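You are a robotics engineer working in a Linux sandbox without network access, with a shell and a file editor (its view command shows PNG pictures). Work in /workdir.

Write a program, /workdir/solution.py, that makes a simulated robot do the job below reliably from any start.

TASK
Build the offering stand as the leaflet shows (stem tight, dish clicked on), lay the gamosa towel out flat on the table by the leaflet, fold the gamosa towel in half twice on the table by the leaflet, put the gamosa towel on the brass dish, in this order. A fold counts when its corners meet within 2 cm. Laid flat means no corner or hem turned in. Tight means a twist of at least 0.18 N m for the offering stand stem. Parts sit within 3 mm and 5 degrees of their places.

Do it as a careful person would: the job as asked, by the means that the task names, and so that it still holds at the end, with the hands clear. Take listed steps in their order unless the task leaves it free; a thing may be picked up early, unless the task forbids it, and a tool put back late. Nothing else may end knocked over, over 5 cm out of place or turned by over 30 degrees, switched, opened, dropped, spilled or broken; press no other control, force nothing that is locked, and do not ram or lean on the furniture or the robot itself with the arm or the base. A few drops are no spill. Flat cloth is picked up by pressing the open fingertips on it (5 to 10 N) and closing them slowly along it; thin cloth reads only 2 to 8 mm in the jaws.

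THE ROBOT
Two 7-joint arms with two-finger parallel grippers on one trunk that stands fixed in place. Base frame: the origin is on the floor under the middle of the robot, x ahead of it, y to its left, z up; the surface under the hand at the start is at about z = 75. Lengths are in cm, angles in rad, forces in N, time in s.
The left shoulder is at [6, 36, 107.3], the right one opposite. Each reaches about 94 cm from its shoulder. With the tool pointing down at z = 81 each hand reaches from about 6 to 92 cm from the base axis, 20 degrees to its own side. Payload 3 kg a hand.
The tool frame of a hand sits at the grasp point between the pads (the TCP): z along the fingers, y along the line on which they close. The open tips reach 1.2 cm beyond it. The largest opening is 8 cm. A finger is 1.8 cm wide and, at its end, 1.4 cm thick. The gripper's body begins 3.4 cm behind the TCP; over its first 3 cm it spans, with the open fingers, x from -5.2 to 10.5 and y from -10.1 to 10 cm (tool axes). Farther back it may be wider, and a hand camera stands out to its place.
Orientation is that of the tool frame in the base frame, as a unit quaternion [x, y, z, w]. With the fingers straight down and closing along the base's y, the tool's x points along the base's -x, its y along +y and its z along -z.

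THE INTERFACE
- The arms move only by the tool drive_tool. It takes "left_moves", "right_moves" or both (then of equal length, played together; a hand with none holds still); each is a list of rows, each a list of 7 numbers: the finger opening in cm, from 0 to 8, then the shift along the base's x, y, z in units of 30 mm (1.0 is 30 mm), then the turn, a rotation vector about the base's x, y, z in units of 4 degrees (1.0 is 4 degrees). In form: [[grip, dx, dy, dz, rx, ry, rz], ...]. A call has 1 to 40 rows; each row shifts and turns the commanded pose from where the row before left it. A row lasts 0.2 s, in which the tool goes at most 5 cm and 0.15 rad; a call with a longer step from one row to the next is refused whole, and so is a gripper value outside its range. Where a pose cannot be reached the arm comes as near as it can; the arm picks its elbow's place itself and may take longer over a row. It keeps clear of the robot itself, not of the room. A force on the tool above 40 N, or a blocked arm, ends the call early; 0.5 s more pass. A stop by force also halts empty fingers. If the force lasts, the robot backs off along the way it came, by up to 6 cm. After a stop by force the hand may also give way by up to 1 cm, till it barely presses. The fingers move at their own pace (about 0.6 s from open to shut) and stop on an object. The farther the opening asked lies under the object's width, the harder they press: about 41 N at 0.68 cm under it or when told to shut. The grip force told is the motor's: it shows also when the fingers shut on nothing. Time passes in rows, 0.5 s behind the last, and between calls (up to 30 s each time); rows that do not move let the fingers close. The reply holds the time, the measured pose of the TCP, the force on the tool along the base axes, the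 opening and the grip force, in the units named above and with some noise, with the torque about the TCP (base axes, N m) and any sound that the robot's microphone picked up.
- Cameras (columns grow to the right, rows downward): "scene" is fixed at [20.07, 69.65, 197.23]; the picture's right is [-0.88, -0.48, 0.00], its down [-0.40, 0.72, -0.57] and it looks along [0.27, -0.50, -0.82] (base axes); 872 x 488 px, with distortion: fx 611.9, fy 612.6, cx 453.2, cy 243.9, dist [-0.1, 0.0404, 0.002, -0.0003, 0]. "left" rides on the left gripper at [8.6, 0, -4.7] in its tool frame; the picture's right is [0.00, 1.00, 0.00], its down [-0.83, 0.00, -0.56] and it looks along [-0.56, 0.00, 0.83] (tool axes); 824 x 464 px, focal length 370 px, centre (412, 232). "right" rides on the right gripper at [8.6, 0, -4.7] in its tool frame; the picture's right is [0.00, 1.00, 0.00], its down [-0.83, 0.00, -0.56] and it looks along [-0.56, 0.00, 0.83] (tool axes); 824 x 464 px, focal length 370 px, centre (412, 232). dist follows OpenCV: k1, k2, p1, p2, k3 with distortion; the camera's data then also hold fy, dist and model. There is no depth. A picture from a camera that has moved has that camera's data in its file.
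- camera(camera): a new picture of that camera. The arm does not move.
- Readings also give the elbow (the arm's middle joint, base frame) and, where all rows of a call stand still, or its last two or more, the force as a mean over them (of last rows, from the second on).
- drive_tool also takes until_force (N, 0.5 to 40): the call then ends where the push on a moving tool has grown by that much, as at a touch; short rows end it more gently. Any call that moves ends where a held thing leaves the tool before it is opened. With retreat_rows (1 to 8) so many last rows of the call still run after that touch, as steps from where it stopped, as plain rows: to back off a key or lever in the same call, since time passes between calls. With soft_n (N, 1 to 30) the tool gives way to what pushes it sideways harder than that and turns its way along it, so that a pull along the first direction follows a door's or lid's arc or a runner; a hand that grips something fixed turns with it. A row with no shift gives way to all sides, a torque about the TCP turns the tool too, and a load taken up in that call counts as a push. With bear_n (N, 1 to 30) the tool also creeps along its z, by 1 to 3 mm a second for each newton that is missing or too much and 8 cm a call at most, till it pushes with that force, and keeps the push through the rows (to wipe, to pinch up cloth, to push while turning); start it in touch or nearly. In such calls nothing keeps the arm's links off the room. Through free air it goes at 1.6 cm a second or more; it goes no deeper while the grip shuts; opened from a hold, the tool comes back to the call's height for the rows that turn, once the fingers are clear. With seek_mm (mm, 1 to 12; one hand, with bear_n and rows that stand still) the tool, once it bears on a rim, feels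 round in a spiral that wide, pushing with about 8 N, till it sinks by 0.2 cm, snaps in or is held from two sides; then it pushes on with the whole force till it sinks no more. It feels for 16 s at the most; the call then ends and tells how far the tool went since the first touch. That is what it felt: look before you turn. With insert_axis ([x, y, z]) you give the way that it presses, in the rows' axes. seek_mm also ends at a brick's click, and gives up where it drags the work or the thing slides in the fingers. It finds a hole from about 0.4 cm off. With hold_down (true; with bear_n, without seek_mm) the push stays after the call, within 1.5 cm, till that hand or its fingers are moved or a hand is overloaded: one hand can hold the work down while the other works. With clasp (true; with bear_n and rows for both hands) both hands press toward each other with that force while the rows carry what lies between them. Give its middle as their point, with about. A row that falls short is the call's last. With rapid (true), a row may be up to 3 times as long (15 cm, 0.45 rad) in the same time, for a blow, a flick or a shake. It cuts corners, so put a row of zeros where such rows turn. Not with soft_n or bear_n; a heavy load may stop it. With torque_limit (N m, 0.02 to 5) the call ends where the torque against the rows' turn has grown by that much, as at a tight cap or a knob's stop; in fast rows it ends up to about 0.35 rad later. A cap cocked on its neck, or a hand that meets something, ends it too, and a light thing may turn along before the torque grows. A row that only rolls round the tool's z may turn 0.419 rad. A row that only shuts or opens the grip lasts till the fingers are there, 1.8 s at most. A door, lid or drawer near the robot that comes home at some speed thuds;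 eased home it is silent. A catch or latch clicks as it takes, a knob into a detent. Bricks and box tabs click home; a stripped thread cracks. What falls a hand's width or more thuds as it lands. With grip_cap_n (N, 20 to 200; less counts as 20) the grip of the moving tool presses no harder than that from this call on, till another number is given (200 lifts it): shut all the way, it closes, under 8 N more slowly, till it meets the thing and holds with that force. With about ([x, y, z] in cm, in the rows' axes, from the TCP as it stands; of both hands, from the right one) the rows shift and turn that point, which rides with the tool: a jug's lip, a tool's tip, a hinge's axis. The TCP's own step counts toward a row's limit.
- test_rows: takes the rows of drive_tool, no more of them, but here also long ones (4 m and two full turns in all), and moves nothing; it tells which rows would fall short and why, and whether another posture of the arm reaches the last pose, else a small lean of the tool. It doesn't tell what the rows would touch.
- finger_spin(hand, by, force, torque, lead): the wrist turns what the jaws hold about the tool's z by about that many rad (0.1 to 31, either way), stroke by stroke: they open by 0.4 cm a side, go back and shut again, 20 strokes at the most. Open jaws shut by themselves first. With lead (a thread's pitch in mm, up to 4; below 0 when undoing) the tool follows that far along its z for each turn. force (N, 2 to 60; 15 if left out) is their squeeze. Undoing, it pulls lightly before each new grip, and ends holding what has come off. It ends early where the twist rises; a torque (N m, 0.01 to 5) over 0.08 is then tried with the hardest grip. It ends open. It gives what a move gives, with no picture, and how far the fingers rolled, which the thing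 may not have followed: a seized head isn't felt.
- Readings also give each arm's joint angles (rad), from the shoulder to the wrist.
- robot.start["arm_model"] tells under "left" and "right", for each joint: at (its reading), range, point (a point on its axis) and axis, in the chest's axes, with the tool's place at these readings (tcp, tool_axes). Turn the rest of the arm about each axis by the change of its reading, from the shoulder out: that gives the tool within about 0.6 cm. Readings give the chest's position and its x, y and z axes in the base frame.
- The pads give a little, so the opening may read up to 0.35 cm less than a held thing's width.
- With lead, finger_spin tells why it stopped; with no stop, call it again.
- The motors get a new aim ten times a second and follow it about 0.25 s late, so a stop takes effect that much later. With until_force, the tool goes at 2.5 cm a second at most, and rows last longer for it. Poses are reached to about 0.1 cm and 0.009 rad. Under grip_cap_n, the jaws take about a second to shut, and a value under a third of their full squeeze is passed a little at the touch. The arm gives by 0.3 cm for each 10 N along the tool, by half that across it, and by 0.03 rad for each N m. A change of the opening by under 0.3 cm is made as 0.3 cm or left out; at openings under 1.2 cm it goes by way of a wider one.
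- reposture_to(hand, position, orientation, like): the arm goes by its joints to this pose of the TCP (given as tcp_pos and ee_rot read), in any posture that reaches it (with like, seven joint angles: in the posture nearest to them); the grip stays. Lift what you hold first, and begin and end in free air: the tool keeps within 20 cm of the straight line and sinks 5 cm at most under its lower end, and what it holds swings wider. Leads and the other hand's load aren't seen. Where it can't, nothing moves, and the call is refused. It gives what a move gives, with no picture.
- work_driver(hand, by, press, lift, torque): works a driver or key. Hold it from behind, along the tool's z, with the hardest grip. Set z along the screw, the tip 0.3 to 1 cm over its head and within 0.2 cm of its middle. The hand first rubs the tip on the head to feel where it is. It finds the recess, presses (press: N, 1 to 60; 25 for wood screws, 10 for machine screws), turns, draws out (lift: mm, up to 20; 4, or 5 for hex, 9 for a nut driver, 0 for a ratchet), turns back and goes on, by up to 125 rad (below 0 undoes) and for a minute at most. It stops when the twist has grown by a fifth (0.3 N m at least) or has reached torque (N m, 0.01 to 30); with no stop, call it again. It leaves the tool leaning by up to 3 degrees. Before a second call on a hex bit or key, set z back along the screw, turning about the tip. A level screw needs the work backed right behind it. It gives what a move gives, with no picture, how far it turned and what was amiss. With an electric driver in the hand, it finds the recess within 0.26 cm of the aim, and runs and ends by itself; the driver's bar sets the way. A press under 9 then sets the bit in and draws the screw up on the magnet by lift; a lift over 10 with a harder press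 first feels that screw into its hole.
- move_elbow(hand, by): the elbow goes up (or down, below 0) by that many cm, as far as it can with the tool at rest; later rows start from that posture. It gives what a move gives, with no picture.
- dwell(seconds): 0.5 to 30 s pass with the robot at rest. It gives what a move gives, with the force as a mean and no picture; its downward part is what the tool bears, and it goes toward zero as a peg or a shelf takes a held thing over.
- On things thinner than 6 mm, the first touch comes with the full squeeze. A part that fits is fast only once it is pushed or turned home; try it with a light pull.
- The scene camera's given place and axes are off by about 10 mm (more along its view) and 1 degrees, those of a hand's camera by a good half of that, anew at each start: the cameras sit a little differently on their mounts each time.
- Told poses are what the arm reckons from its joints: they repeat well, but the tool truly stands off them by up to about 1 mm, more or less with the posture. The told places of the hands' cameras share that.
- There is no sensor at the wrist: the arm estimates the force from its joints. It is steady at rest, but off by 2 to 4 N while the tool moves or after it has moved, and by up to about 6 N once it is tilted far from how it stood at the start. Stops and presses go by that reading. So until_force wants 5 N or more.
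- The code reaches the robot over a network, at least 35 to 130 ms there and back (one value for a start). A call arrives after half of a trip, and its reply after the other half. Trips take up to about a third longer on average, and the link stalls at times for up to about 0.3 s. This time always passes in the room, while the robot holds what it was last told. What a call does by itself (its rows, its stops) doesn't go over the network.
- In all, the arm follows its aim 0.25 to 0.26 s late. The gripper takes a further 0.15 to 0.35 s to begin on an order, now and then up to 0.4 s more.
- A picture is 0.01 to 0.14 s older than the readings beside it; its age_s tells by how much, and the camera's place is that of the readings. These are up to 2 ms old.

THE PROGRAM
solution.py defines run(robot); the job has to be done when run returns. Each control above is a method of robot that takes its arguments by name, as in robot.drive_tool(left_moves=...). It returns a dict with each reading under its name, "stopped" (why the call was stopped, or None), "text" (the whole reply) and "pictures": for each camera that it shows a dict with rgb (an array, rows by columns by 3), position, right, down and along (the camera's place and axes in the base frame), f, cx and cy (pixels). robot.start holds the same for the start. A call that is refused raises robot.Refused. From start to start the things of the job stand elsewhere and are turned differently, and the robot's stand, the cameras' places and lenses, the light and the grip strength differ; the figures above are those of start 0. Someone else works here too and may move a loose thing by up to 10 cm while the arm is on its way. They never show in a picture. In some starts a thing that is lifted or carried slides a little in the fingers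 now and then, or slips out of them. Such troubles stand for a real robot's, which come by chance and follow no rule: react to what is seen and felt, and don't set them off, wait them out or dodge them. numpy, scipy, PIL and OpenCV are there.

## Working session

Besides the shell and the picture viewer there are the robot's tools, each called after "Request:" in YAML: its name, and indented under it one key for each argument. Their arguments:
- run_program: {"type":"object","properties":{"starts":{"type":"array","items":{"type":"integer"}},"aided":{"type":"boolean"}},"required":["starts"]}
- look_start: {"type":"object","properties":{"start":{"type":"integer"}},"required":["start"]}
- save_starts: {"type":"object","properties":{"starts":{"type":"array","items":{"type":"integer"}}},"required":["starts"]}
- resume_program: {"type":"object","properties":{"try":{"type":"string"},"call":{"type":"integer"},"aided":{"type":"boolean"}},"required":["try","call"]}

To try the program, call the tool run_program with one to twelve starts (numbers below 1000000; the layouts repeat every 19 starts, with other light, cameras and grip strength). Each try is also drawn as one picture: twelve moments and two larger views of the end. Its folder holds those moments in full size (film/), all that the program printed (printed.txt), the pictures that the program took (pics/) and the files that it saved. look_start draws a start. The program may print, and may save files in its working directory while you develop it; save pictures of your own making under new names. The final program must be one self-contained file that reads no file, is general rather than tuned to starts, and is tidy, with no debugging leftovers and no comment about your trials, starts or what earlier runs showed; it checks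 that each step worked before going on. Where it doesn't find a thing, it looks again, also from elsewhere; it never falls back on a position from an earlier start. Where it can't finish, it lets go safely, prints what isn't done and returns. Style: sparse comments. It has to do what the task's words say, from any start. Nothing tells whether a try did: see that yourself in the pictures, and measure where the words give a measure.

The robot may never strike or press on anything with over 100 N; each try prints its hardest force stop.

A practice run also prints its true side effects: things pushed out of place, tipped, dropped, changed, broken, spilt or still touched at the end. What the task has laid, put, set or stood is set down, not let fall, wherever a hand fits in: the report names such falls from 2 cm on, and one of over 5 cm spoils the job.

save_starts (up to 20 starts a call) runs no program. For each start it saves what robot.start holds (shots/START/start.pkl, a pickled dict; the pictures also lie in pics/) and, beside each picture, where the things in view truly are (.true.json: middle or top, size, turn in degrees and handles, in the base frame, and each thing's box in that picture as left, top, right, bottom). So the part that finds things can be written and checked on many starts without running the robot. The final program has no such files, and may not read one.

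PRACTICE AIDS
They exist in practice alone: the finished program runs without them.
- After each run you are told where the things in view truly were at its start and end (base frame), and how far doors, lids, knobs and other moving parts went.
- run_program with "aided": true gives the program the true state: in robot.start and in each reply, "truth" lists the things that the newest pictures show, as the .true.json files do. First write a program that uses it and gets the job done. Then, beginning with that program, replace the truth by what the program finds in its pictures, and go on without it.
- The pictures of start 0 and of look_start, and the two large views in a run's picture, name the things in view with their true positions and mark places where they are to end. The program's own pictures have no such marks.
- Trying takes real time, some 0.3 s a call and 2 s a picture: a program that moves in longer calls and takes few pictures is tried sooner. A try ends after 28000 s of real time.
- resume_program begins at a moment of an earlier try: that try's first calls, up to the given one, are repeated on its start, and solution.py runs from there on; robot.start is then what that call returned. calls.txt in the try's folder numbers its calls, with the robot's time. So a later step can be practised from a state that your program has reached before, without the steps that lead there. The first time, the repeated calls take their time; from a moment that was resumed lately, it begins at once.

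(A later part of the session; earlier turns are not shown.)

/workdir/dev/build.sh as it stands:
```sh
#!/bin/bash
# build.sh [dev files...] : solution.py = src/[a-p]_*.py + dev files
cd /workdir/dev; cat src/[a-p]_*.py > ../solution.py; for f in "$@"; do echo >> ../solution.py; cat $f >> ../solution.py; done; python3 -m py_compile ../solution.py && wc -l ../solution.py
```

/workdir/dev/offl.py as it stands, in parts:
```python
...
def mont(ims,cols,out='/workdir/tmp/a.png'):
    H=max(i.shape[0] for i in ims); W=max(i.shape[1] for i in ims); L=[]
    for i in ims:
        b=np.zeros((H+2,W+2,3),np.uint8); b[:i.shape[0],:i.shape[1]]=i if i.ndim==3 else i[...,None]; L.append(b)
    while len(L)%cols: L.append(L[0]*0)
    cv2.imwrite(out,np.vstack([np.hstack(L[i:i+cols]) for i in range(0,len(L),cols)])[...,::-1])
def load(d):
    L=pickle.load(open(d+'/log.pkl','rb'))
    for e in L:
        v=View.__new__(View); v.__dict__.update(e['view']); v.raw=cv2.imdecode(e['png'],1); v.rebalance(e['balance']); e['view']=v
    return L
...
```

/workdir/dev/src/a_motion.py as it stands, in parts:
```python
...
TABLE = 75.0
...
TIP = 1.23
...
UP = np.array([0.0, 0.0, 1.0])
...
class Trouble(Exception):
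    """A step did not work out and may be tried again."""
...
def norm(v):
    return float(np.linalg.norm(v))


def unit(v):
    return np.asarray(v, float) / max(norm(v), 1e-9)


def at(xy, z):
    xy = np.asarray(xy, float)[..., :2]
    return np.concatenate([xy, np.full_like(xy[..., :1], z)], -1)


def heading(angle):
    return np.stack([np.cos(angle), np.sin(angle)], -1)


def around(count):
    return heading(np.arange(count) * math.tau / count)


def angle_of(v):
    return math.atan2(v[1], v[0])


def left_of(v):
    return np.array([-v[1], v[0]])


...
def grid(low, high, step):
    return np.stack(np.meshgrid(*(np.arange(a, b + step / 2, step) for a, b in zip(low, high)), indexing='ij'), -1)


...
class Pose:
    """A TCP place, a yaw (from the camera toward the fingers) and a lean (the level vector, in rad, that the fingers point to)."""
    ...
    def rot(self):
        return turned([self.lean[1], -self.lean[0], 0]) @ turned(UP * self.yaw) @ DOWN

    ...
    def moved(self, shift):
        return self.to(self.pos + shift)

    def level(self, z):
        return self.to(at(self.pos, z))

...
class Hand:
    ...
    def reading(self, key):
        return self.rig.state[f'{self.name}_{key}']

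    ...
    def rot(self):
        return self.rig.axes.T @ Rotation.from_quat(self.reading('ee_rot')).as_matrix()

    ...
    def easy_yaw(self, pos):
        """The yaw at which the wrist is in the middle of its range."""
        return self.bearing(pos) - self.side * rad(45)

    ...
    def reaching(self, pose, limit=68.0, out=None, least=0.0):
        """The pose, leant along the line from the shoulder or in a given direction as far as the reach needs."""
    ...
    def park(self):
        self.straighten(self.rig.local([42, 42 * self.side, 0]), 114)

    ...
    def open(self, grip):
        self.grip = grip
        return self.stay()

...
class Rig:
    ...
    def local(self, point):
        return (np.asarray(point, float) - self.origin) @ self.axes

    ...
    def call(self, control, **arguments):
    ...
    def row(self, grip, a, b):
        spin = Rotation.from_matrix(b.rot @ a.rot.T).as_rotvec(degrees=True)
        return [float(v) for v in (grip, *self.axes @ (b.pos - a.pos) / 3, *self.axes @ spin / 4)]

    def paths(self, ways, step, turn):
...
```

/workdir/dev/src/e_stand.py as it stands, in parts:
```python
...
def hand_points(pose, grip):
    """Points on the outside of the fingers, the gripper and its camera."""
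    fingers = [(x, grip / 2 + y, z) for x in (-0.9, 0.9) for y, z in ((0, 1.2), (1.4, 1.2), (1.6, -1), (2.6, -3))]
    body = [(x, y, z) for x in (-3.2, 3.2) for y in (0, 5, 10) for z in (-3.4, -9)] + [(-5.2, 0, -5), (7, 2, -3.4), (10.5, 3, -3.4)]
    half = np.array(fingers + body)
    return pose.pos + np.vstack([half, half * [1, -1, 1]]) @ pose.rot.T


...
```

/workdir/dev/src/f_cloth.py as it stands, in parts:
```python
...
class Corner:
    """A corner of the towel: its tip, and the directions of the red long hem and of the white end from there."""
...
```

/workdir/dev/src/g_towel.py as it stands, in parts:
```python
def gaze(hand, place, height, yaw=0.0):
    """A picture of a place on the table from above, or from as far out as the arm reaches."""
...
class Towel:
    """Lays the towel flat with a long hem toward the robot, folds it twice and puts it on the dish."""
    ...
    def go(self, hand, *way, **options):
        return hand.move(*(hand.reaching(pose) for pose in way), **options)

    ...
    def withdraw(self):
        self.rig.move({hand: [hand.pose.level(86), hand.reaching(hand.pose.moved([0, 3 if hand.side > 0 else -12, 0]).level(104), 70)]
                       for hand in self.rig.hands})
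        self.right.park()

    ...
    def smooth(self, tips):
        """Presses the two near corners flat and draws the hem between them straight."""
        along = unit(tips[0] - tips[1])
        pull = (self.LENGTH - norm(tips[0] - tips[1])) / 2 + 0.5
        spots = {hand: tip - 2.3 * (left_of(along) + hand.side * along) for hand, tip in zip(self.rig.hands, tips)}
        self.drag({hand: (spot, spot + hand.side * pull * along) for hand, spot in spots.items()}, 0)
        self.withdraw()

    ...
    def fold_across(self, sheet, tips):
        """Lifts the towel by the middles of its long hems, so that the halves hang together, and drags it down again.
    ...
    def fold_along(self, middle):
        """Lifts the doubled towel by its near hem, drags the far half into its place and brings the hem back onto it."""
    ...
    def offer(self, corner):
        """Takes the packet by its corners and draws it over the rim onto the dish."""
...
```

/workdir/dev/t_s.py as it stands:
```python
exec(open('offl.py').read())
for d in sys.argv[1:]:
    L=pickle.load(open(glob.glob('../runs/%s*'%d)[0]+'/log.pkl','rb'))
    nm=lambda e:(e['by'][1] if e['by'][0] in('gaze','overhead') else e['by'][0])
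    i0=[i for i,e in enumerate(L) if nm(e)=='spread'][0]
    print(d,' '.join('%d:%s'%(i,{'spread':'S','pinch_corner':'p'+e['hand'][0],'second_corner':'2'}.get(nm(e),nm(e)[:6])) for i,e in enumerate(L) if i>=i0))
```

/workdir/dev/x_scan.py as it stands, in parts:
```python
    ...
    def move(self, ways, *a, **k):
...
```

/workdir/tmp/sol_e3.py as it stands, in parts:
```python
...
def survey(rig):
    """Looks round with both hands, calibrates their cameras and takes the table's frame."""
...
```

```bash
cd /workdir/dev; cat > t_d157.py <<'EOF'
exec(open('offl.py').read())
L=load('../runs/124_start157')
print(' '.join('%d:%d:%s'%(i,e['call'],e['by'][1] if e['by'][0]=='overhead' else e['by'][0]) for i,e in enumerate(L) if e['call']>140)[:1500])
idx=[i for i,e in enumerate(L) if e['call']>160][:16]
for i in idx:
    e=L[i]; t=[t for n,t in e['truth'].items() if n.endswith('brass dish')][0]; print(i,e['call'],e['pos'],t['centre'],{k:v for k,v in t.items() if k not in('centre','box','name')})
mont([cv2.resize(L[i]['view'].raw,None,fx=.45,fy=.45) for i in idx],4)
EOF
python3 t_d157.py; cat src/c_survey.py
```

```text
28:142:tighten 29:155:find 30:158:find 31:161:place_dish 32:173:sweep 33:176:sweep 34:179:sweep 35:182:sweep 36:185:find 37:188:find 38:191:place_dish 39:199:dish_swing 40:205:sweep 41:208:sweep 42:211:sweep 43:214:sweep 44:217:find 45:220:find 46:223:sweep 47:226:sweep 48:229:sweep 49:232:sweep 50:235:find 51:238:sweep 52:241:sweep 53:244:sweep 54:247:sweep 55:250:find 56:253:sweep 57:256:sweep 58:259:sweep 59:262:sweep 60:265:find 61:268:sweep 62:271:sweep 63:274:sweep 64:277:sweep 65:280:find 66:285:sweep 67:288:sweep 68:291:sweep 69:294:sweep 70:297:find 71:300:find 72:303:sweep 73:306:sweep 74:309:sweep 75:312:sweep 76:315:find 77:318:sweep 78:321:sweep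 79:324:sweep 80:327:sweep 81:330:find 82:333:sweep 83:336:sweep 84:339:sweep 85:342:sweep 86:345:find 87:348:sweep 88:351:sweep 89:354:sweep 90:357:sweep 91:360:find 92:365:sweep 93:368:sweep 94:371:sweep 95:374:sweep 96:377:find 97:380:find 98:383:sweep 99:386:sweep 100:389:sweep 101:392:sweep 102:395:find 103:398:sweep 104:401:sweep 105:404:sweep 106:407:sweep 107:410:find 108:413:sweep 109:416:sweep 110:419:sweep 111:422:sweep 112:425:find 113:428:sweep 114:431:sweep 115:434:sweep 116:437:sweep 117:440:find 118:445:sweep 119:448:sweep 120:451:sweep 121:454:sweep
31 161 [ 5.47  4.99 85.35] [21.5 -4.5 76.7] {'size': [32.0, 32.0, 3.5], 'yaw': -90.0, 'tilt': 0, 'foot_top_z': [75.0, 78.5]}
32 173 [ 30.43 -25.95 105.39] [20.7 -5.1 76.7] {'size': [32.0, 32.0, 3.5], 'yaw': -92.0, 'tilt': 0, 'foot_top_z': [75.0, 78.5]}
33 176 [ 12.56 -26.19 104.88] [20.7 -5.1 76.7] {'size': [32.0, 32.0, 3.5], 'yaw': -92.0, 'tilt': 0, 'foot_top_z': [75.0, 78.5]}
34 179 [ 16.82  -6.59 105.27] [20.7 -5.1 76.7] {'size': [32.0, 32.0, 3.5], 'yaw': -92.0, 'tilt': 0, 'foot_top_z': [75.0, 78.5]}
35 182 [ 22.02   9.9  105.21] [20.7 -5.1 76.7] {'size': [32.0, 32.0, 3.5], 'yaw': -92.0, 'tilt': 0, 'foot_top_z': [75.0, 78.5]}
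36 185 [ 24.12 -24.33  98.2 ] [20.7 -5.1 76.7] {'size': [32.0, 32.0, 3.5], 'yaw': -92.0, 'tilt': 0, 'foot_top_z': [75.0, 78.5]}
37 188 [ 21.59   0.82 108.74] [20.7 -5.1 76.7] {'size': [32.0, 32.0, 3.5], 'yaw': -92.0, 'tilt': 0, 'foot_top_z': [75.0, 78.5]}
38 191 [ 4.66  4.5  85.32] [20.7 -5.1 76.7] {'size': [32.0, 32.0, 3.5], 'yaw': -92.0, 'tilt': 0, 'foot_top_z': [75.0, 78.5]}
39 199 [11.32 -0.42 96.53] [20.5 -6.3 85.5] {'size': [32.0, 32.0, 3.5], 'yaw': -99.0, 'tilt': 41, 'foot_top_z': [70.1, 100.9]}
40 205 [ 30.53 -26.05 105.13] [ 22.7 -25.6  89.2] {'size': [32.0, 32.0, 3.5], 'yaw': -148.0, 'tilt': 68, 'foot_top_z': [67.6, 110.8]}
41 208 [ 12.55 -26.21 105.26] [ 15.6 -25.1  90.3] {'size': [32.0, 32.0, 3.5], 'yaw': -154.0, 'tilt': 78, 'foot_top_z': [70.5, 110.1]}
42 211 [ 16.8   -6.68 105.17] [ 7.9 -4.5 76.7] {'size': [32.0, 32.0, 3.5], 'yaw': -175.0, 'tilt': 180, 'foot_top_z': [75.0, 78.5]}
43 214 [ 21.92   9.95 105.14] [ 7.9 -4.5 76.7] {'size': [32.0, 32.0, 3.5], 'yaw': -175.0, 'tilt': 180, 'foot_top_z': [75.0, 78.5]}
44 217 [ 24.19 -24.2   98.14] [ 7.9 -4.5 76.7] {'size': [32.0, 32.0, 3.5], 'yaw': -175.0, 'tilt': 180, 'foot_top_z': [75.0, 78.5]}
45 220 [  7.12   2.17 108.71] [ 7.9 -4.5 76.7] {'size': [32.0, 32.0, 3.5], 'yaw': -175.0, 'tilt': 180, 'foot_top_z': [75.0, 78.5]}
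46 223 [ 26.47 -24.22 105.27] [ 7.9 -4.5 76.7] {'size': [32.0, 32.0, 3.5], 'yaw': -175.0, 'tilt': 180, 'foot_top_z': [75.0, 78.5]}


def survey(rig):
    """Looks round with both hands, calibrates their cameras and takes the table's frame."""
    views = {hand: [] for hand in rig.hands}
    for x, y, z, yaw, tilt in ((42, 22, 116, 35, 30), (32, 22, 125, 0, 20), (52, 22, 122, 0, 8),
                               (48, 42, 118, -50, 30), (62, 38, 120, -95, 20)):
        rig.move({hand: [viewpoint(np.array([x, y * hand.side, z]), rad(yaw) * hand.side, rad(tilt))] for hand in rig.hands})
        for hand in rig.hands:
            views[hand].append(hand.look())
    for hand in rig.hands:
        calibrate(hand, views[hand])
    views = views[rig.left] + views[rig.right]
    origin, yaw, score = find_table(views)
    if score < 0.6:
        raise Trouble('the table was not found')
    rig.adopt_frame(origin, yaw)
    for view in views:
        view.eye, view.axes = rig.local(view.eye), rig.axes.T @ view.axes
    return views


def overhead(hand, place, height, yaw=None, tilt=rad(10)):
    """Brings the camera straight over a place, at a yaw near the given one, and takes a picture."""
    easy = hand.easy_yaw(place)
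    wanted = hand.pose.yaw if yaw is None else yaw
    poses = [viewpoint(at(place, TABLE + height), option, tilt) for option in easy + np.radians(np.arange(-135, 136, 15))]
    poses.sort(key=lambda pose: abs(pose.yaw - wanted) + max(hand.stretch(pose) - 66, 34 - hand.stretch(pose), 0))
    for pose in poses[:8]:
        way = hand.way_to(hand.reaching(pose), pose.pos[2])
        if hand.can(*way):
            hand.move(*way)
            return hand.look()
    raise Trouble('no viewpoint is in reach')
```

View /workdir/tmp/a.png

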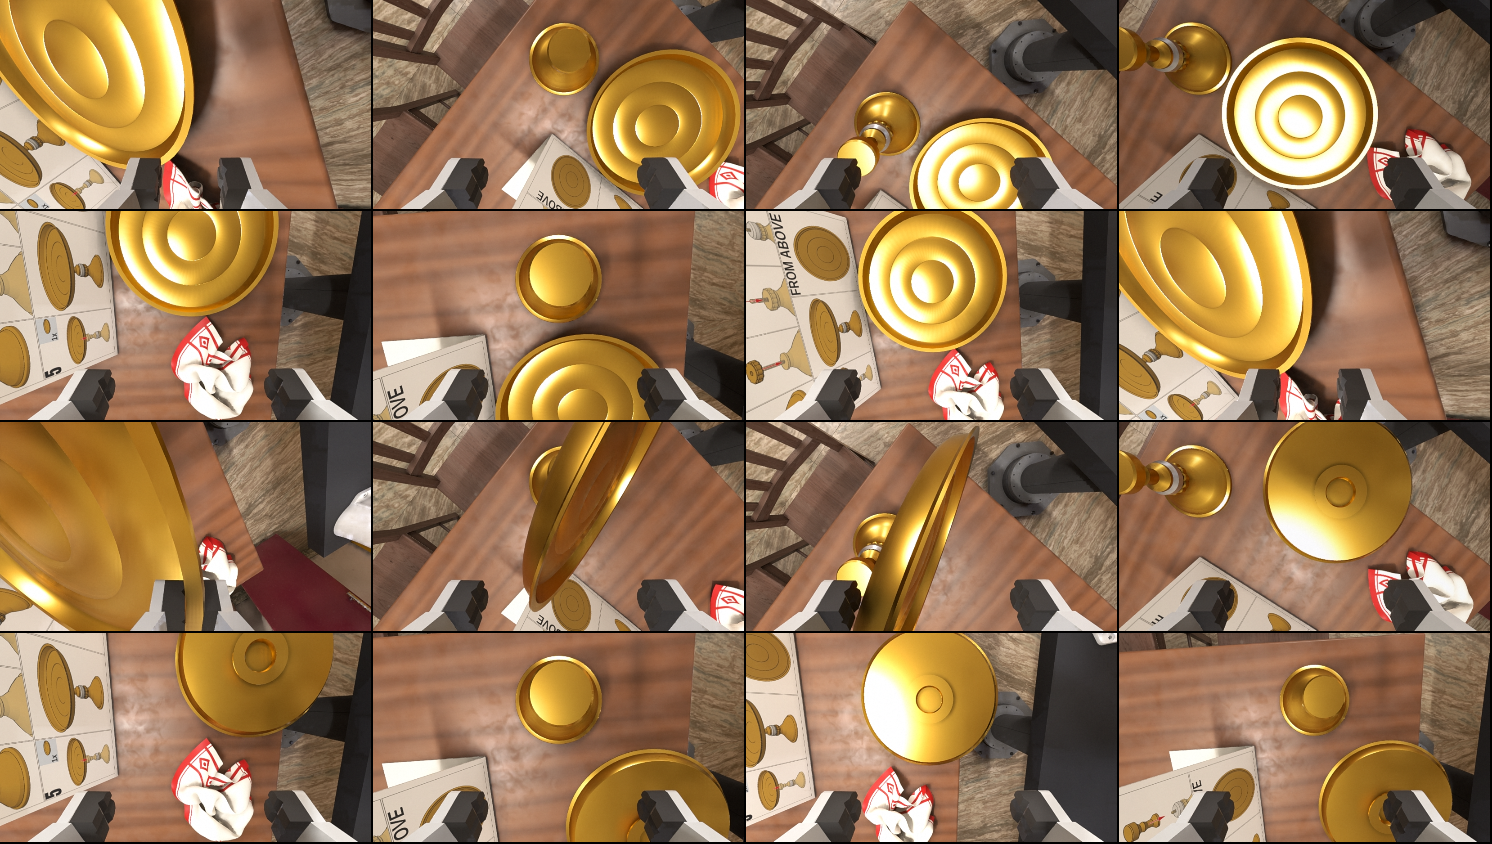

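```bash
cd /workdir/dev; cat t_z.py; python3 t_s.py 124_start159 124_start163 124_start165 124_start160 124_start161
```

```text
exec(open('offl.py').read())
# t_z.py cols box RUN:idx,idx ...   (box = x0,y0,x1,y1,z)
ims=[]; st=float(os.environ.get('ST',.08)); x0,y0,x1,y1,z=map(float,sys.argv[2].split(','))
for a in sys.argv[3:]:
    r,ii=a.split(':'); L=load(glob.glob('../runs/%s*'%r.replace('/','_start'))[0])
    for i in ii.split(','):
        e=L[int(i)]
        P=grid((x0,y0),(x1,y1),st); c,ok=e['view'].sample(at(P,z),464); im=u8(255*(c/255)**1.5).copy()
        if 'gamosa towel' in e['truth'] and 'own_corners' in e['truth']['gamosa towel']:
          for n,p in zip('CBAD',tru(e,'towel','own_corners')):
            q=tuple(int(v) for v in ((p[:2]-(x0,y0))/st)[::-1]); cv2.circle(im,q,2,(0,0,255),-1); cv2.putText(im,n,q,0,.5,(0,200,255),1)
        cv2.putText(im,'%s:%s'%(r,i),(3,14),0,.5,(255,255,0),1); ims.append(im)
mont(ims,int(sys.argv[1]))
124_start159 36:S 37:pl 38:2 39:pr 40:S 41:fold_a 42:folded 43:folded 44:S 45:S 46:pl 47:pl 48:S 49:pl 50:2 51:2 52:2 53:2 54:2 55:2 56:2 57:2 58:2 59:S 60:pl 61:S 62:pl 63:2 64:pr 65:S 66:fold_a 67:folded 68:folded 69:fold_a 70:folded 71:folded 72:S 73:S 74:pl 75:S 76:pl 77:2 78:2 79:2 80:2 81:pr 82:S 83:pl 84:2 85:2 86:2 87:2 88:2 89:pr 90:S 91:fetch 92:S 93:fetch 94:S 95:fetch 96:S 97:fetch 98:S 99:fetch 100:S 101:fetch 102:S 103:fetch 104:S 105:fetch 106:S 107:fetch 108:S 109:fetch
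124_start163 36:S 37:S 38:pl 39:S 40:S 41:pl 42:S 43:pl 44:2 45:pr 46:S 47:pl 48:pr 49:S 50:pl 51:pr 52:S 53:pl 54:2 55:2 56:pr 57:S 58:pl 59:pr 60:S 61:pl 62:pr 63:S 64:pl 65:S 66:pl 67:2 68:2 69:2 70:2 71:2 72:2 73:2 74:2 75:S 76:S 77:pl 78:2 79:2 80:pr
124_start165 49:S 50:pl 51:2 52:2 53:pr 54:S 55:pl 56:2 57:pr 58:S 59:pl 60:pr 61:pr 62:S 63:pl 64:2 65:2 66:pr 67:S 68:fold_a 69:folded 70:folded 71:S 72:pl 73:2 74:pr 75:S 76:fetch 77:S 78:fetch 79:S 80:fetch 81:S 82:fetch 83:S 84:fetch 85:S 86:fetch 87:S 88:fetch 89:S 90:fetch 91:S 92:fetch 93:S 94:fetch 95:S 96:fetch 97:S 98:fetch 99:S 100:fetch
124_start160 36:S 37:pl 38:2 39:2 40:pr 41:S 42:S 43:fold_a 44:folded 45:folded 46:S 47:S 48:pl 49:pl 50:pl 51:pl 52:S 53:pl 54:pl 55:pl 56:pl 57:S 58:pl 59:2 60:S 61:S 62:S 63:S 64:S 65:S 66:pl 67:S 68:S 69:S 70:S
124_start161 36:S 37:pl 38:2 39:pr 40:pr 41:S 42:fold_a 43:folded 44:folded 45:S 46:S 47:S 48:S 49:S 50:S 51:S 52:S 53:pl 54:S 55:pl 56:S 57:S 58:S 59:S 60:pl 61:S 62:pl 63:2 64:pr 65:pr
```

```bash
cd /workdir/dev; ST=.125 python3 t_z.py 4 -4,-10,38,44,75.1 124/153:42,46,49,56 124/159:65 124/163:46,49 124/165:54,58,62 124/160:47,52
```

```text
(no output)
```

View /workdir/tmp/a.png

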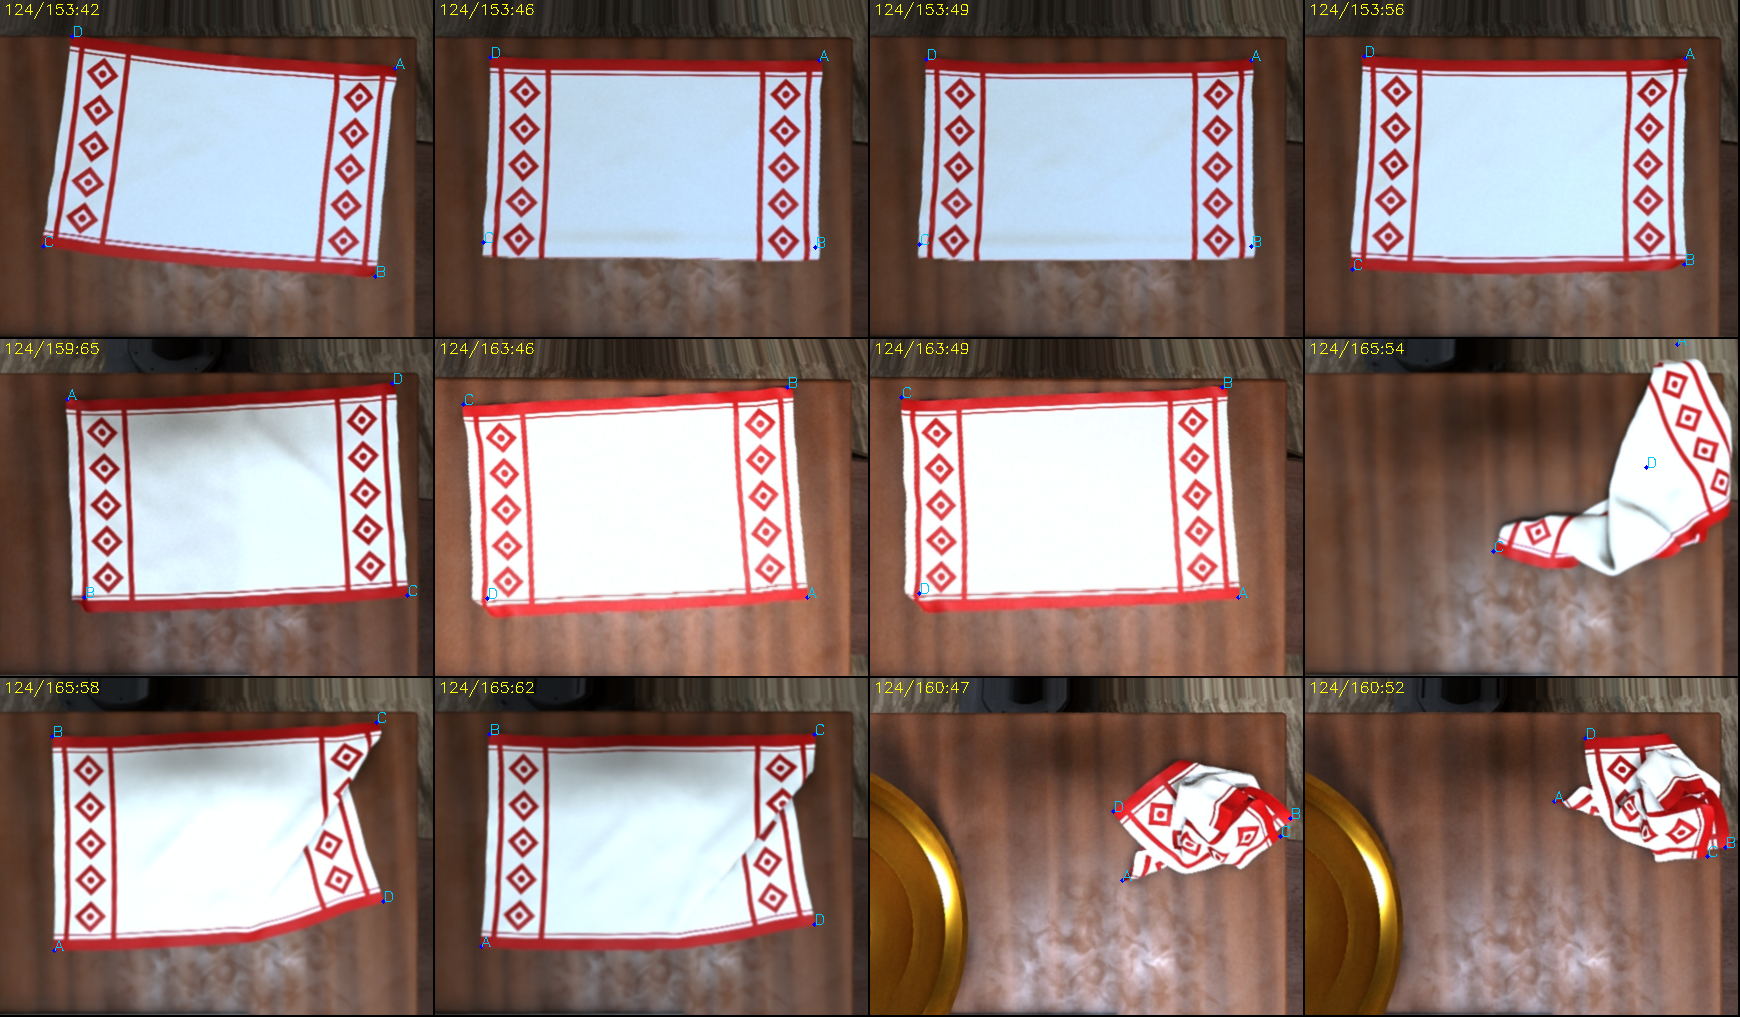

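```bash
cd /workdir/dev; cat > x_dry.py <<'EOF'
import re, inspect
np.set_printoptions(precision=1, suppress=True)
def P(v): return '(%s)' % ','.join('%.0f' % x for x in v)
def run(robot):
    rig = Rig(robot); survey(rig); L, R = rig.hands
    t = Towel(rig, np.array([22.5, -29])); print(rig.origin[:2].round(), end=' ')
    R.park(); p = L.reaching(Pose((14, 26, 84), L.easy_yaw(np.array([14, 26])))); L.move(p.level(95)); t.pinch({L: p})
    t.go(L, p.level(105), Pose((-6, 47, 105), p.yaw), Pose((-7, 47, 85), p.yaw)); L.open(8); L.park()
    R.grip = 0; p = R.reaching(Pose((22, -10, 76), R.easy_yaw(np.array([22, -10]))))
    R.move(p.level(95), p.level(81)); R.touch(-6 * UP); R.move(R.pose.moved([-2, -21, 0]), step=2, bear_n=10); R.park()
    el = lambda: ' '.join(h.name[0] + P(rig.local(h.reading('elbow'))) for h in rig.hands)
    def by(): return '/'.join([f.function for f in inspect.stack()[2:9] if f.function not in ('move', 'go', 'together', 'drive', '<listcomp>', 'mv', 'run', '<lambda>', 'test')][:2])
    _drive = Rig.drive; _move = Rig.move
    def drive(self, rows, **o):
        o.pop('bear_n', None)
        try: return _drive(self, rows, **o)
        except Trouble as e:
            print('\n !', by(), [h.name[0] + P(h.pos) for h in rows], re.findall(r'(left|right)[^\n]*\(row \d+: (?:the arm would )?([^\n]*?) cm', self.state['text']) or e, el(), end=' ')
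            return {'stopped': 'x'}
    def mv(self, ways, step=4, turn=0.14, **o):
        worst = 99
        for h, path in self.paths(ways, 2, .1).items():
            for pose in path:
                q = hand_points(pose, 8); q = np.vstack([q, pose.pos - 20 * pose.rot[:, 2] + at(6 * around(8), 0) @ pose.rot.T])
                worst = min(worst, np.maximum(np.linalg.norm(q[:, :2] - t.dish, axis=1) - 16.3, q[:, 2] - 93.6).min())
        if worst < 2.5: print('\n dish %.1f' % worst, by(), end=' ')
        return _move(self, ways, max(step, 3), max(turn, .12), **o)
    Rig.drive = drive; Rig.move = mv
    def touch(h, shift, **k):
        if shift[2] < -2: h.move(h.pose.level(TABLE + TIP + .5))
    Hand.touch = touch; Hand.look = lambda h: None; Hand.gap = 0.5
    Towel.check = Towel.pair = lambda *a: None; Towel.tauten = lambda *a: 37
    _call = Rig.call; Rig.call = lambda s, c, **k: None if c == 'dwell' else _call(s, c, **k)
    class Fake:
        cloth = grid((13, 3), (19, 35), .25).reshape(-1, 2); mask = None
        def __init__(s, *a): pass
        def again(s, c): return c
        def amount(s, *a): return np.ones(1)
        def hem_middle(s, tips, inward): return np.mean(tips, 0)
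        def edge(s, p, d): return p + 3 * d
        def stack(s, *a): return np.array([4.2, .5]), np.array([4.5, 1.])
    globals()['Sheet'] = Fake
    C = lambda x, y, a, s=-1: Corner(np.array([x, y]), heading(rad(a)), heading(rad(a + 90 * s)))
    def folded(self, hand, middle, size, level=TABLE):
        gaze(hand, middle - [2, 3], level - TABLE + 17 + 0.7 * size[1]); return seq.pop(0)(), Fake()
    Towel.folded = folded
    FP = []; _fp = Towel.free_pointing
    Towel.free_pointing = lambda *a: FP.append(math.degrees(_fp(*a))) or rad(FP[-1])
    def margin(hand, shift, both=False, pose=None):
        a = hand.pose; b = pose or a; n = 16
        first = rig.rows(rig.paths({hand: [b]}, 3, .14))[hand] if pose else []
        rows = {hand: first + [rig.row(hand.grip, b, b.moved(unit(shift)))] * n}
        if both: rows[L if hand is R else R] = [[0.] * 7] * len(rows[hand])
        text = rig.call('test_rows', **{h.name + '_moves': r for h, r in rows.items()})['text']
        m = re.findall(r'\(row (\d+): (?:the arm would meet the )?(.)', text)
        return '%d%s' % (int(m[0][0]) - 1 - len(first), m[0][1]) if m else '>%d' % n
    def elbow(h, d):
        with suppress(Trouble): rig.call('move_elbow', hand=h.name, by=d)
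    def test(name, f):
        try: f()
        except Trouble as e: print('\n', name, 'trouble', e, end=' ')
    mx, my = t.middle; tips = [t.middle + v for v in ((-13.1, 20.6), (-13.1, -20.6), (13.1, -20.6), (13.1, 20.6))]
    seq = [lambda: C(mx - 12.8, 5, 90), lambda: C(-4, 5, 90 + FP[-1]), lambda: C(4.2, 0, 92), lambda: C(-3.4 - 1.4 * rad(FP[-1]), 5, 61), lambda: C(t.dish[0] - 2, -41, 105)]
    DRY(locals())
EOF
cat > x_dry1.py <<'EOF'
def DRY(v):
    globals().update({k: x for k, x in v.items() if k not in ('P',)})
    gaze(L, t.middle, 46); t.smooth(tips); gaze(L, t.middle, 46)
    _pinch = Towel.pinch
    def pinch(self, poses):
        L.move(poses[L].level(77)); up = np.array([0, 1., 0]); R.move(poses[R].moved([0, -12, -2]))
        m = lambda: margin(R, up) + '/' + margin(R, up, True)
        print('\nACROSS need 12:', m(), el(), 'leans', [margin(R, up, pose=Pose(R.pos + 2 * UP, 0, (rad(a), 0))) for a in (8, 28, 38)], end=' ')
        elbow(L, 30); print('Lup', m(), el(), end=' '); elbow(R, 30); print('Rup', m(), el(), end=' ')
        for _ in range(2): elbow(L, -4); print('Ldn', m(), P(rig.local(L.reading('elbow'))), end=' ')
        elbow(L, 30)
        L.move(Pose(L.pos + 2 * UP, 0, L.pose.lean + (rad(14), 0))); print('Lfwd', m(), end=' ')
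        L.move(Pose(L.pos, 0, poses[L].lean + (0, rad(-15)))); print('Lside', m(), end=' ')
        L.move(poses[L].moved([0, 10, 5])); raise Trouble('x')
    Towel.pinch = pinch
    with suppress(Trouble): t.fold_across(Fake(), tips)
    Towel.pinch = _pinch; t.withdraw()
    _scoop = Towel.scoop
    def scoop(self, edge, inward):
        hem = at(left_of(inward), 0); a = Pose(at(edge + inward * 1.85, 77) + 8 * hem, angle_of(inward) - math.pi / 2)
        L.grip = 4.5; L.move(a.moved(8 * UP), a)
        m = lambda: margin(L, -hem) + '/' + margin(L, -hem, True)
        ml = lambda: [margin(L, -hem, pose=Pose(a.pos, a.yaw, -hem[:2] * rad(x))) for x in (10, 18)]
        print('\nSCOOP need 8:', m(), el(), 'leans', ml(), end=' ')
        elbow(L, 30); print('Lup', m(), ml(), el(), end=' '); elbow(R, 30); print('Rup', m(), ml(), el(), end=' ')
        _scoop(self, edge, inward)
    Towel.scoop = scoop
    test('along', lambda: t.offer(t.fold_along(np.array([mx, 14]))))
EOF
./build.sh x_dry.py x_dry1.py
```

```text
1791 ../solution.py
```

Request:
run_program:
  starts: [0,1,5,13,7,8,9]
  aided: true

```text
start 0: the program crashed; ended at 46 s after 31 calls; force stops 1, the hardest at 40 N; side effects: xo towel on the floor; picture: runs/125_start0/film.png
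truly, at the start (base frame, cm): offering stand foot middle [77.1, -29.2, 80.3], turned -91.0 degrees; petal ring middle [59.9, -17.0, 75.6], turned -21.0 degrees; silver collar middle [61.4, -27.8, 76.0], turned -9.0 degrees; offering stand stem middle [60.2, -37.5, 77.4], turned -160.0 degrees; brass dish middle [74.0, -4.0, 76.7], turned -90.0 degrees; gamosa towel middle [67.5, 26.8, 76.9], its own corners [[61.2, 30.7, 76.1], [61.1, 17.8, 78.3], [70.0, 12.1, 76.1], [73.4, 31.9, 75.1]], 28% lying open; table by the leaflet top [74.5, 0.0, 75.0], turned -90.0 degrees; brass dish top [74.0, -4.0, 76.5], turned -90.0 degrees
truly, at the end (base frame, cm): offering stand foot middle [77.2, -29.7, 80.3], turned -91.0 degrees; petal ring middle [59.3, -17.5, 75.6], turned -24.0 degrees; silver collar middle [61.4, -27.8, 76.0], turned -9.0 degrees; offering stand stem middle [60.2, -37.5, 77.4], turned -160.0 degrees; brass dish middle [73.8, -8.6, 76.8], turned -90.0 degrees; gamosa towel middle [45.3, 42.2, 1.3], its own corners [[38.0, 49.1, 0.1], [37.6, 25.0, 0.1], [54.6, 29.5, 0.1], [56.4, 50.8, 0.1]], 44% lying open; table by the leaflet top [74.5, 0.0, 75.0], turned -90.0 degrees; brass dish top [73.8, -8.6, 76.5], turned -90.0 degrees; offering stand leaflet middle [100.0, 0.0, 88.3], turned -90.0 degrees
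[52.  0.] Traceback (most recent call last):
  File "<frozen runpy>", line 203, in _run_module_as_main
  File "<frozen runpy>", line 88, in _run_code
  File "solution.py", line 1708, in run
    R.move(p.level(95), p.level(81)); R.touch(-6 * UP); R.move(R.pose.moved([-2, -21, 0]), step=2, bear_n=10); R.park()
                                                        ~~~~~~^^^^^^^^^^^^^^^^^^^^^^^^^^^^^^^^^^^^^^^^^^^^^^^
  File "solution.py", line 179, in move
    return self.rig.move({self: way}, **options)
           ~~~~~~~~~~~~~^^^^^^^^^^^^^^^^^^^^^^^^
  File "solution.py", line 298, in move
    reply = self.drive(self.rows(part), **options)
  File "solution.py", line 287, in drive
    raise Bump('the arm met something')
<run_path>.Bump: the arm met something

start 1: the program crashed; ended at 49 s after 32 calls; force stops 1, the hardest at 40 N; side effects: xo dish is still touched; xo towel is still touched; picture: runs/125_start1/film.png
truly, at the start (base frame, cm): offering stand foot middle [70.2, -34.2, 80.3], turned -90.0 degrees; petal ring middle [55.2, -24.2, 75.6], turned 9.0 degrees; silver collar middle [54.6, -32.8, 76.0], turned -16.0 degrees; offering stand stem middle [54.6, -42.1, 77.4], turned -167.0 degrees; brass dish middle [69.0, -9.0, 76.7], turned -90.0 degrees; gamosa towel middle [62.5, 21.8, 76.9], its own corners [[56.2, 25.7, 76.1], [56.1, 12.8, 78.3], [65.0, 7.1, 76.1], [68.4, 26.9, 75.1]], 28% lying open; table by the leaflet top [69.5, -5.0, 75.0], turned -90.0 degrees; brass dish top [69.0, -9.0, 76.5], turned -90.0 degrees
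truly, at the end (base frame, cm): offering stand foot middle [70.2, -34.5, 80.3], turned -90.0 degrees; petal ring middle [55.2, -24.2, 75.6], turned 9.0 degrees; silver collar middle [54.6, -32.8, 76.0], turned -16.0 degrees; brass dish middle [68.8, -13.1, 76.8], turned -90.0 degrees; gamosa towel middle [40.4, 39.1, 102.2], its own corners [[33.5, 39.8, 88.0], [36.8, 37.4, 98.9], [40.5, 33.6, 95.9], [42.6, 37.7, 85.5]], 13% lying open; table by the leaflet top [69.5, -5.0, 75.0], turned -90.0 degrees; brass dish top [68.8, -13.1, 76.5], turned -90.0 degrees; offering stand leaflet middle [95.0, -5.0, 88.3], turned -90.0 degrees; jar lid middle [110.0, -5.0, 86.1], turned 102.0 degrees
[48. -4.] Traceback (most recent call last):
  File "<frozen runpy>", line 203, in _run_module_as_main
  File "<frozen runpy>", line 88, in _run_code
  File "solution.py", line 1708, in run
    R.move(p.level(95), p.level(81)); R.touch(-6 * UP); R.move(R.pose.moved([-2, -21, 0]), step=2, bear_n=10); R.park()
                                                        ~~~~~~^^^^^^^^^^^^^^^^^^^^^^^^^^^^^^^^^^^^^^^^^^^^^^^
  File "solution.py", line 179, in move
    return self.rig.move({self: way}, **options)
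           ~~~~~~~~~~~~~^^^^^^^^^^^^^^^^^^^^^^^^
  File "solution.py", line 298, in move
    reply = self.drive(self.rows(part), **options)
  File "solution.py", line 287, in drive
    raise Bump('the arm met something')
<run_path>.Bump: the arm met something

start 5: the program crashed; ended at 38 s after 24 calls; force stops 0; side effects: xo towel is still touched; picture: runs/125_start5/film.png
truly, at the start (base frame, cm): offering stand foot middle [61.0, -40.0, 80.3], turned -91.0 degrees; petal ring middle [43.4, -27.0, 75.6], turned 20.0 degrees; silver collar middle [43.2, -37.3, 76.0], turned -3.0 degrees; offering stand stem middle [45.6, -47.0, 77.5], turned -105.0 degrees; brass dish middle [59.0, -14.0, 76.7], turned -90.0 degrees; gamosa towel middle [52.5, 16.8, 76.9], its own corners [[46.3, 20.7, 76.1], [46.1, 7.8, 78.3], [55.0, 2.0, 76.1], [58.4, 21.8, 75.1]], 28% lying open; table by the leaflet top [59.5, -10.0, 75.0], turned -90.0 degrees; brass dish top [59.0, -14.0, 76.5], turned -90.0 degrees; offering stand leaflet middle [85.0, -10.0, 88.3], turned -90.0 degrees
truly, at the end (base frame, cm): offering stand foot middle [61.0, -40.0, 80.3], turned -91.0 degrees; petal ring middle [43.4, -27.0, 75.6], turned 20.0 degrees; silver collar middle [43.2, -37.3, 76.0], turned -3.0 degrees; offering stand stem middle [45.6, -47.0, 77.5], turned -105.0 degrees; brass dish middle [59.0, -14.0, 76.7], turned -90.0 degrees; gamosa towel middle [31.2, 37.1, 80.2], its own corners [[28.2, 43.9, 65.0], [27.7, 35.2, 76.4], [32.1, 32.4, 74.6], [30.0, 31.7, 64.6]], 12% lying open; table by the leaflet top [59.5, -10.0, 75.0], turned -90.0 degrees; brass dish top [59.0, -14.0, 76.5], turned -90.0 degrees
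[ 38. -10.] Traceback (most recent call last):
  File "<frozen runpy>", line 203, in _run_module_as_main
  File "<frozen runpy>", line 88, in _run_code
  File "solution.py", line 1706, in run
    t.go(L, p.level(105), Pose((-6, 47, 105), p.yaw), Pose((-7, 47, 85), p.yaw)); L.open(8); L.park()
    ~~~~^^^^^^^^^^^^^^^^^^^^^^^^^^^^^^^^^^^^^^^^^^^^^^^^^^^^^^^^^^^^^^^^^^^^^^^^
  File "solution.py", line 1201, in go
    return hand.move(*(hand.reaching(pose) for pose in way), **options)
           ~~~~~~~~~^^^^^^^^^^^^^^^^^^^^^^^^^^^^^^^^^^^^^^^^^^^^^^^^^^^
  File "solution.py", line 179, in move
    return self.rig.move({self: way}, **options)
           ~~~~~~~~~~~~~^^^^^^^^^^^^^^^^^^^^^^^^
  File "solution.py", line 298, in move
    reply = self.drive(self.rows(part), **options)
  File "solution.py", line 289, in drive
    raise Trouble('a pose was out of reach')
<run_path>.Trouble: a pose was out of reach

start 13: the program ran to its end; ended at 211 s after 141 calls; force stops 0; side effects: xo towel on the floor; picture: runs/125_start13/film.png
truly, at the start (base frame, cm): offering stand foot middle [61.3, -19.3, 80.3], turned -89.0 degrees; petal ring middle [42.3, -7.1, 75.6], turned 2.0 degrees; silver collar middle [42.7, -18.5, 76.0], turned -10.0 degrees; offering stand stem middle [44.0, -27.7, 77.4], turned -175.0 degrees; brass dish middle [59.0, 6.0, 76.7], turned -90.0 degrees; gamosa towel middle [52.5, 36.8, 76.9], its own corners [[46.2, 40.7, 76.1], [46.1, 27.8, 78.3], [54.9, 22.1, 76.1], [58.3, 41.9, 75.1]], 28% lying open; table by the leaflet top [59.5, 10.0, 75.0], turned -90.0 degrees; brass dish top [59.0, 6.0, 76.5], turned -90.0 degrees
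truly, at the end (base frame, cm): offering stand foot middle [66.0, -47.1, 48.9], turned 117.0 degrees; petal ring middle [42.5, -8.2, 75.6], turned -2.0 degrees; silver collar middle [40.3, -20.9, 76.0], turned -22.0 degrees; offering stand stem middle [43.7, -28.1, 77.4], turned -177.0 degrees; brass dish middle [56.3, -12.9, 76.7], turned -83.0 degrees; gamosa towel middle [31.6, 51.8, 1.9], its own corners [[23.0, 63.0, 0.8], [21.8, 46.6, 0.1], [32.7, 42.8, 0.1], [35.6, 54.0, 0.1]], 29% lying open; table by the leaflet top [59.5, 10.0, 75.0], turned -90.0 degrees; brass dish top [56.3, -12.9, 76.5], turned -83.0 degrees
[38. 10.] 
 dish -1.5 drag/smooth 
 dish 2.4 withdraw/smooth 
ACROSS need 12: >16/>16 l(-6,24,128) r(-11,-28,126) leans ['>16', '>16', '>16'] Lup >16/>16 l(-6,24,128) r(-11,-28,126) Rup >16/>16 l(-6,24,128) r(-13,-26,126) Ldn >16/>16 (-5,36,124) Ldn >16/>16 (-6,41,121) Lfwd 10o/10o Lside >16/>16 
SCOOP need 8: 15o/15o l(-13,30,134) r(-38,-16,119) leans ['>16', '>16'] Lup 15o/15o ['>16', '>16'] l(-13,30,134) r(-38,-16,119) Rup 15o/15o ['>16', '>16'] l(-13,30,134) r(-27,-18,125) 
 ! clamp/offer ['r(-3,5,82)'] [('right', 'joint 6 at its end (1 is at the shoulder); short by 2.4')] l(-42,24,138) r(-31,-19,127) 
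 dish -1.1 offer/DRY 
 dish -1.1 offer/DRY

start 7: the program crashed; ended at 41 s after 25 calls; force stops 0; side effects: xo towel is still touched; picture: runs/125_start7/film.png
truly, at the start (base frame, cm): offering stand foot middle [54.1, -35.2, 80.3], turned -89.0 degrees; petal ring middle [42.4, -23.0, 75.6], turned 6.0 degrees; silver collar middle [40.3, -33.6, 76.0], turned 2.0 degrees; offering stand stem middle [36.5, -42.3, 77.4], turned -161.0 degrees; brass dish middle [54.0, -9.0, 76.7], turned -90.0 degrees; gamosa towel middle [47.5, 21.8, 76.9], its own corners [[41.3, 25.7, 76.1], [41.1, 12.8, 78.3], [50.0, 7.0, 76.1], [53.4, 26.8, 75.1]], 28% lying open; table by the leaflet top [54.5, -5.0, 75.0], turned -90.0 degrees; brass dish top [54.0, -9.0, 76.5], turned -90.0 degrees; offering stand leaflet middle [80.0, -5.0, 88.3], turned -90.0 degrees
truly, at the end (base frame, cm): offering stand foot middle [54.1, -35.2, 80.3], turned -89.0 degrees; petal ring middle [42.4, -23.0, 75.6], turned 6.0 degrees; silver collar middle [40.3, -33.6, 76.0], turned 2.0 degrees; offering stand stem middle [36.5, -42.3, 77.4], turned -161.0 degrees; brass dish middle [54.0, -9.0, 76.7], turned -90.0 degrees; gamosa towel middle [26.1, 42.5, 89.7], its own corners [[20.0, 44.3, 75.3], [25.0, 39.3, 89.1], [25.4, 38.9, 82.7], [30.9, 42.9, 72.9]], 13% lying open; table by the leaflet top [54.5, -5.0, 75.0], turned -90.0 degrees; brass dish top [54.0, -9.0, 76.5], turned -90.0 degrees
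[32. -5.] Traceback (most recent call last):
  File "<frozen runpy>", line 203, in _run_module_as_main
  File "<frozen runpy>", line 88, in _run_code
  File "solution.py", line 1706, in run
    t.go(L, p.level(105), Pose((-6, 47, 105), p.yaw), Pose((-7, 47, 85), p.yaw)); L.open(8); L.park()
    ~~~~^^^^^^^^^^^^^^^^^^^^^^^^^^^^^^^^^^^^^^^^^^^^^^^^^^^^^^^^^^^^^^^^^^^^^^^^
  File "solution.py", line 1201, in go
    return hand.move(*(hand.reaching(pose) for pose in way), **options)
           ~~~~~~~~~^^^^^^^^^^^^^^^^^^^^^^^^^^^^^^^^^^^^^^^^^^^^^^^^^^^
  File "solution.py", line 179, in move
    return self.rig.move({self: way}, **options)
           ~~~~~~~~~~~~~^^^^^^^^^^^^^^^^^^^^^^^^
  File "solution.py", line 298, in move
    reply = self.drive(self.rows(part), **options)
  File "solution.py", line 289, in drive
    raise Trouble('a pose was out of reach')
<run_path>.Trouble: a pose was out of reach

start 8: the program crashed; ended at 35 s after 25 calls; force stops 0; side effects: xo towel is still touched; picture: runs/125_start8/film.png
truly, at the start (base frame, cm): offering stand foot middle [53.9, -29.9, 80.3], turned -87.0 degrees; petal ring middle [39.5, -19.8, 75.6], turned 3.0 degrees; silver collar middle [40.3, -27.2, 76.0], turned -9.0 degrees; offering stand stem middle [39.0, -37.1, 77.4], turned -150.0 degrees; brass dish middle [54.0, -4.0, 76.7], turned -90.0 degrees; gamosa towel middle [47.5, 26.8, 76.9], its own corners [[41.3, 30.7, 76.1], [41.1, 17.8, 78.3], [50.0, 12.0, 76.1], [53.4, 31.8, 75.1]], 28% lying open; table by the leaflet top [54.5, 0.0, 75.0], turned -90.0 degrees; brass dish top [54.0, -4.0, 76.5], turned -90.0 degrees; offering stand leaflet middle [80.0, 0.0, 88.3], turned -90.0 degrees
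truly, at the end (base frame, cm): offering stand foot middle [53.9, -29.9, 80.3], turned -87.0 degrees; petal ring middle [39.5, -19.8, 75.6], turned 3.0 degrees; silver collar middle [40.3, -27.2, 76.0], turned -9.0 degrees; offering stand stem middle [39.0, -37.1, 77.4], turned -150.0 degrees; brass dish middle [54.0, -4.0, 76.7], turned -90.0 degrees; gamosa towel middle [25.8, 48.2, 85.4], its own corners [[22.3, 49.3, 71.1], [23.3, 42.2, 85.2], [27.2, 45.4, 77.1], [27.7, 47.9, 68.1]], 12% lying open; table by the leaflet top [54.5, 0.0, 75.0], turned -90.0 degrees; brass dish top [54.0, -4.0, 76.5], turned -90.0 degrees
[33.  0.] Traceback (most recent call last):
  File "<frozen runpy>", line 203, in _run_module_as_main
  File "<frozen runpy>", line 88, in _run_code
  File "solution.py", line 1706, in run
    t.go(L, p.level(105), Pose((-6, 47, 105), p.yaw), Pose((-7, 47, 85), p.yaw)); L.open(8); L.park()
    ~~~~^^^^^^^^^^^^^^^^^^^^^^^^^^^^^^^^^^^^^^^^^^^^^^^^^^^^^^^^^^^^^^^^^^^^^^^^
  File "solution.py", line 1201, in go
    return hand.move(*(hand.reaching(pose) for pose in way), **options)
           ~~~~~~~~~^^^^^^^^^^^^^^^^^^^^^^^^^^^^^^^^^^^^^^^^^^^^^^^^^^^
  File "solution.py", line 179, in move
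    return self.rig.move({self: way}, **options)
           ~~~~~~~~~~~~~^^^^^^^^^^^^^^^^^^^^^^^^
  File "solution.py", line 298, in move
    reply = self.drive(self.rows(part), **options)
  File "solution.py", line 289, in drive
    raise Trouble('a pose was out of reach')
<run_path>.Trouble: a pose was out of reach

start 9: the program crashed; ended at 36 s after 23 calls; force stops 0; side effects: xo towel is still touched; picture: runs/125_start9/film.png
truly, at the start (base frame, cm): offering stand foot middle [50.0, -35.5, 80.3], turned -90.0 degrees; petal ring middle [35.0, -22.3, 75.6], turned 8.0 degrees; silver collar middle [35.6, -31.8, 76.0], turned -3.0 degrees; offering stand stem middle [31.3, -43.0, 77.4], turned -171.0 degrees; brass dish middle [49.0, -9.0, 76.7], turned -90.0 degrees; gamosa towel middle [42.5, 21.8, 76.9], its own corners [[36.2, 25.7, 76.1], [36.1, 12.8, 78.3], [45.0, 7.1, 76.1], [48.4, 26.8, 75.1]], 28% lying open; table by the leaflet top [49.5, -5.0, 75.0], turned -90.0 degrees; brass dish top [49.0, -9.0, 76.5], turned -90.0 degrees; offering stand leaflet middle [75.0, -5.0, 88.3], turned -90.0 degrees
truly, at the end (base frame, cm): offering stand foot middle [50.0, -35.5, 80.3], turned -90.0 degrees; petal ring middle [35.0, -22.3, 75.6], turned 8.0 degrees; silver collar middle [35.6, -31.8, 76.0], turned -3.0 degrees; offering stand stem middle [31.3, -43.0, 77.4], turned -171.0 degrees; brass dish middle [49.0, -9.0, 76.7], turned -90.0 degrees; gamosa towel middle [23.4, 41.1, 93.7], its own corners [[19.9, 41.7, 79.5], [17.7, 41.0, 89.7], [25.3, 33.5, 87.0], [27.1, 40.0, 77.7]], 15% lying open; table by the leaflet top [49.5, -5.0, 75.0], turned -90.0 degrees; brass dish top [49.0, -9.0, 76.5], turned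 -90.0 degrees
[28. -4.] Traceback (most recent call last):
  File "<frozen runpy>", line 203, in _run_module_as_main
  File "<frozen runpy>", line 88, in _run_code
  File "solution.py", line 1706, in run
    t.go(L, p.level(105), Pose((-6, 47, 105), p.yaw), Pose((-7, 47, 85), p.yaw)); L.open(8); L.park()
    ~~~~^^^^^^^^^^^^^^^^^^^^^^^^^^^^^^^^^^^^^^^^^^^^^^^^^^^^^^^^^^^^^^^^^^^^^^^^
  File "solution.py", line 1201, in go
    return hand.move(*(hand.reaching(pose) for pose in way), **options)
           ~~~~~~~~~^^^^^^^^^^^^^^^^^^^^^^^^^^^^^^^^^^^^^^^^^^^^^^^^^^^
  File "solution.py", line 179, in move
    return self.rig.move({self: way}, **options)
           ~~~~~~~~~~~~~^^^^^^^^^^^^^^^^^^^^^^^^
  File "solution.py", line 298, in move
    reply = self.drive(self.rows(part), **options)
  File "solution.py", line 289, in drive
    raise Trouble('a pose was out of reach')
<run_path>.Trouble: a pose was out of reach
```

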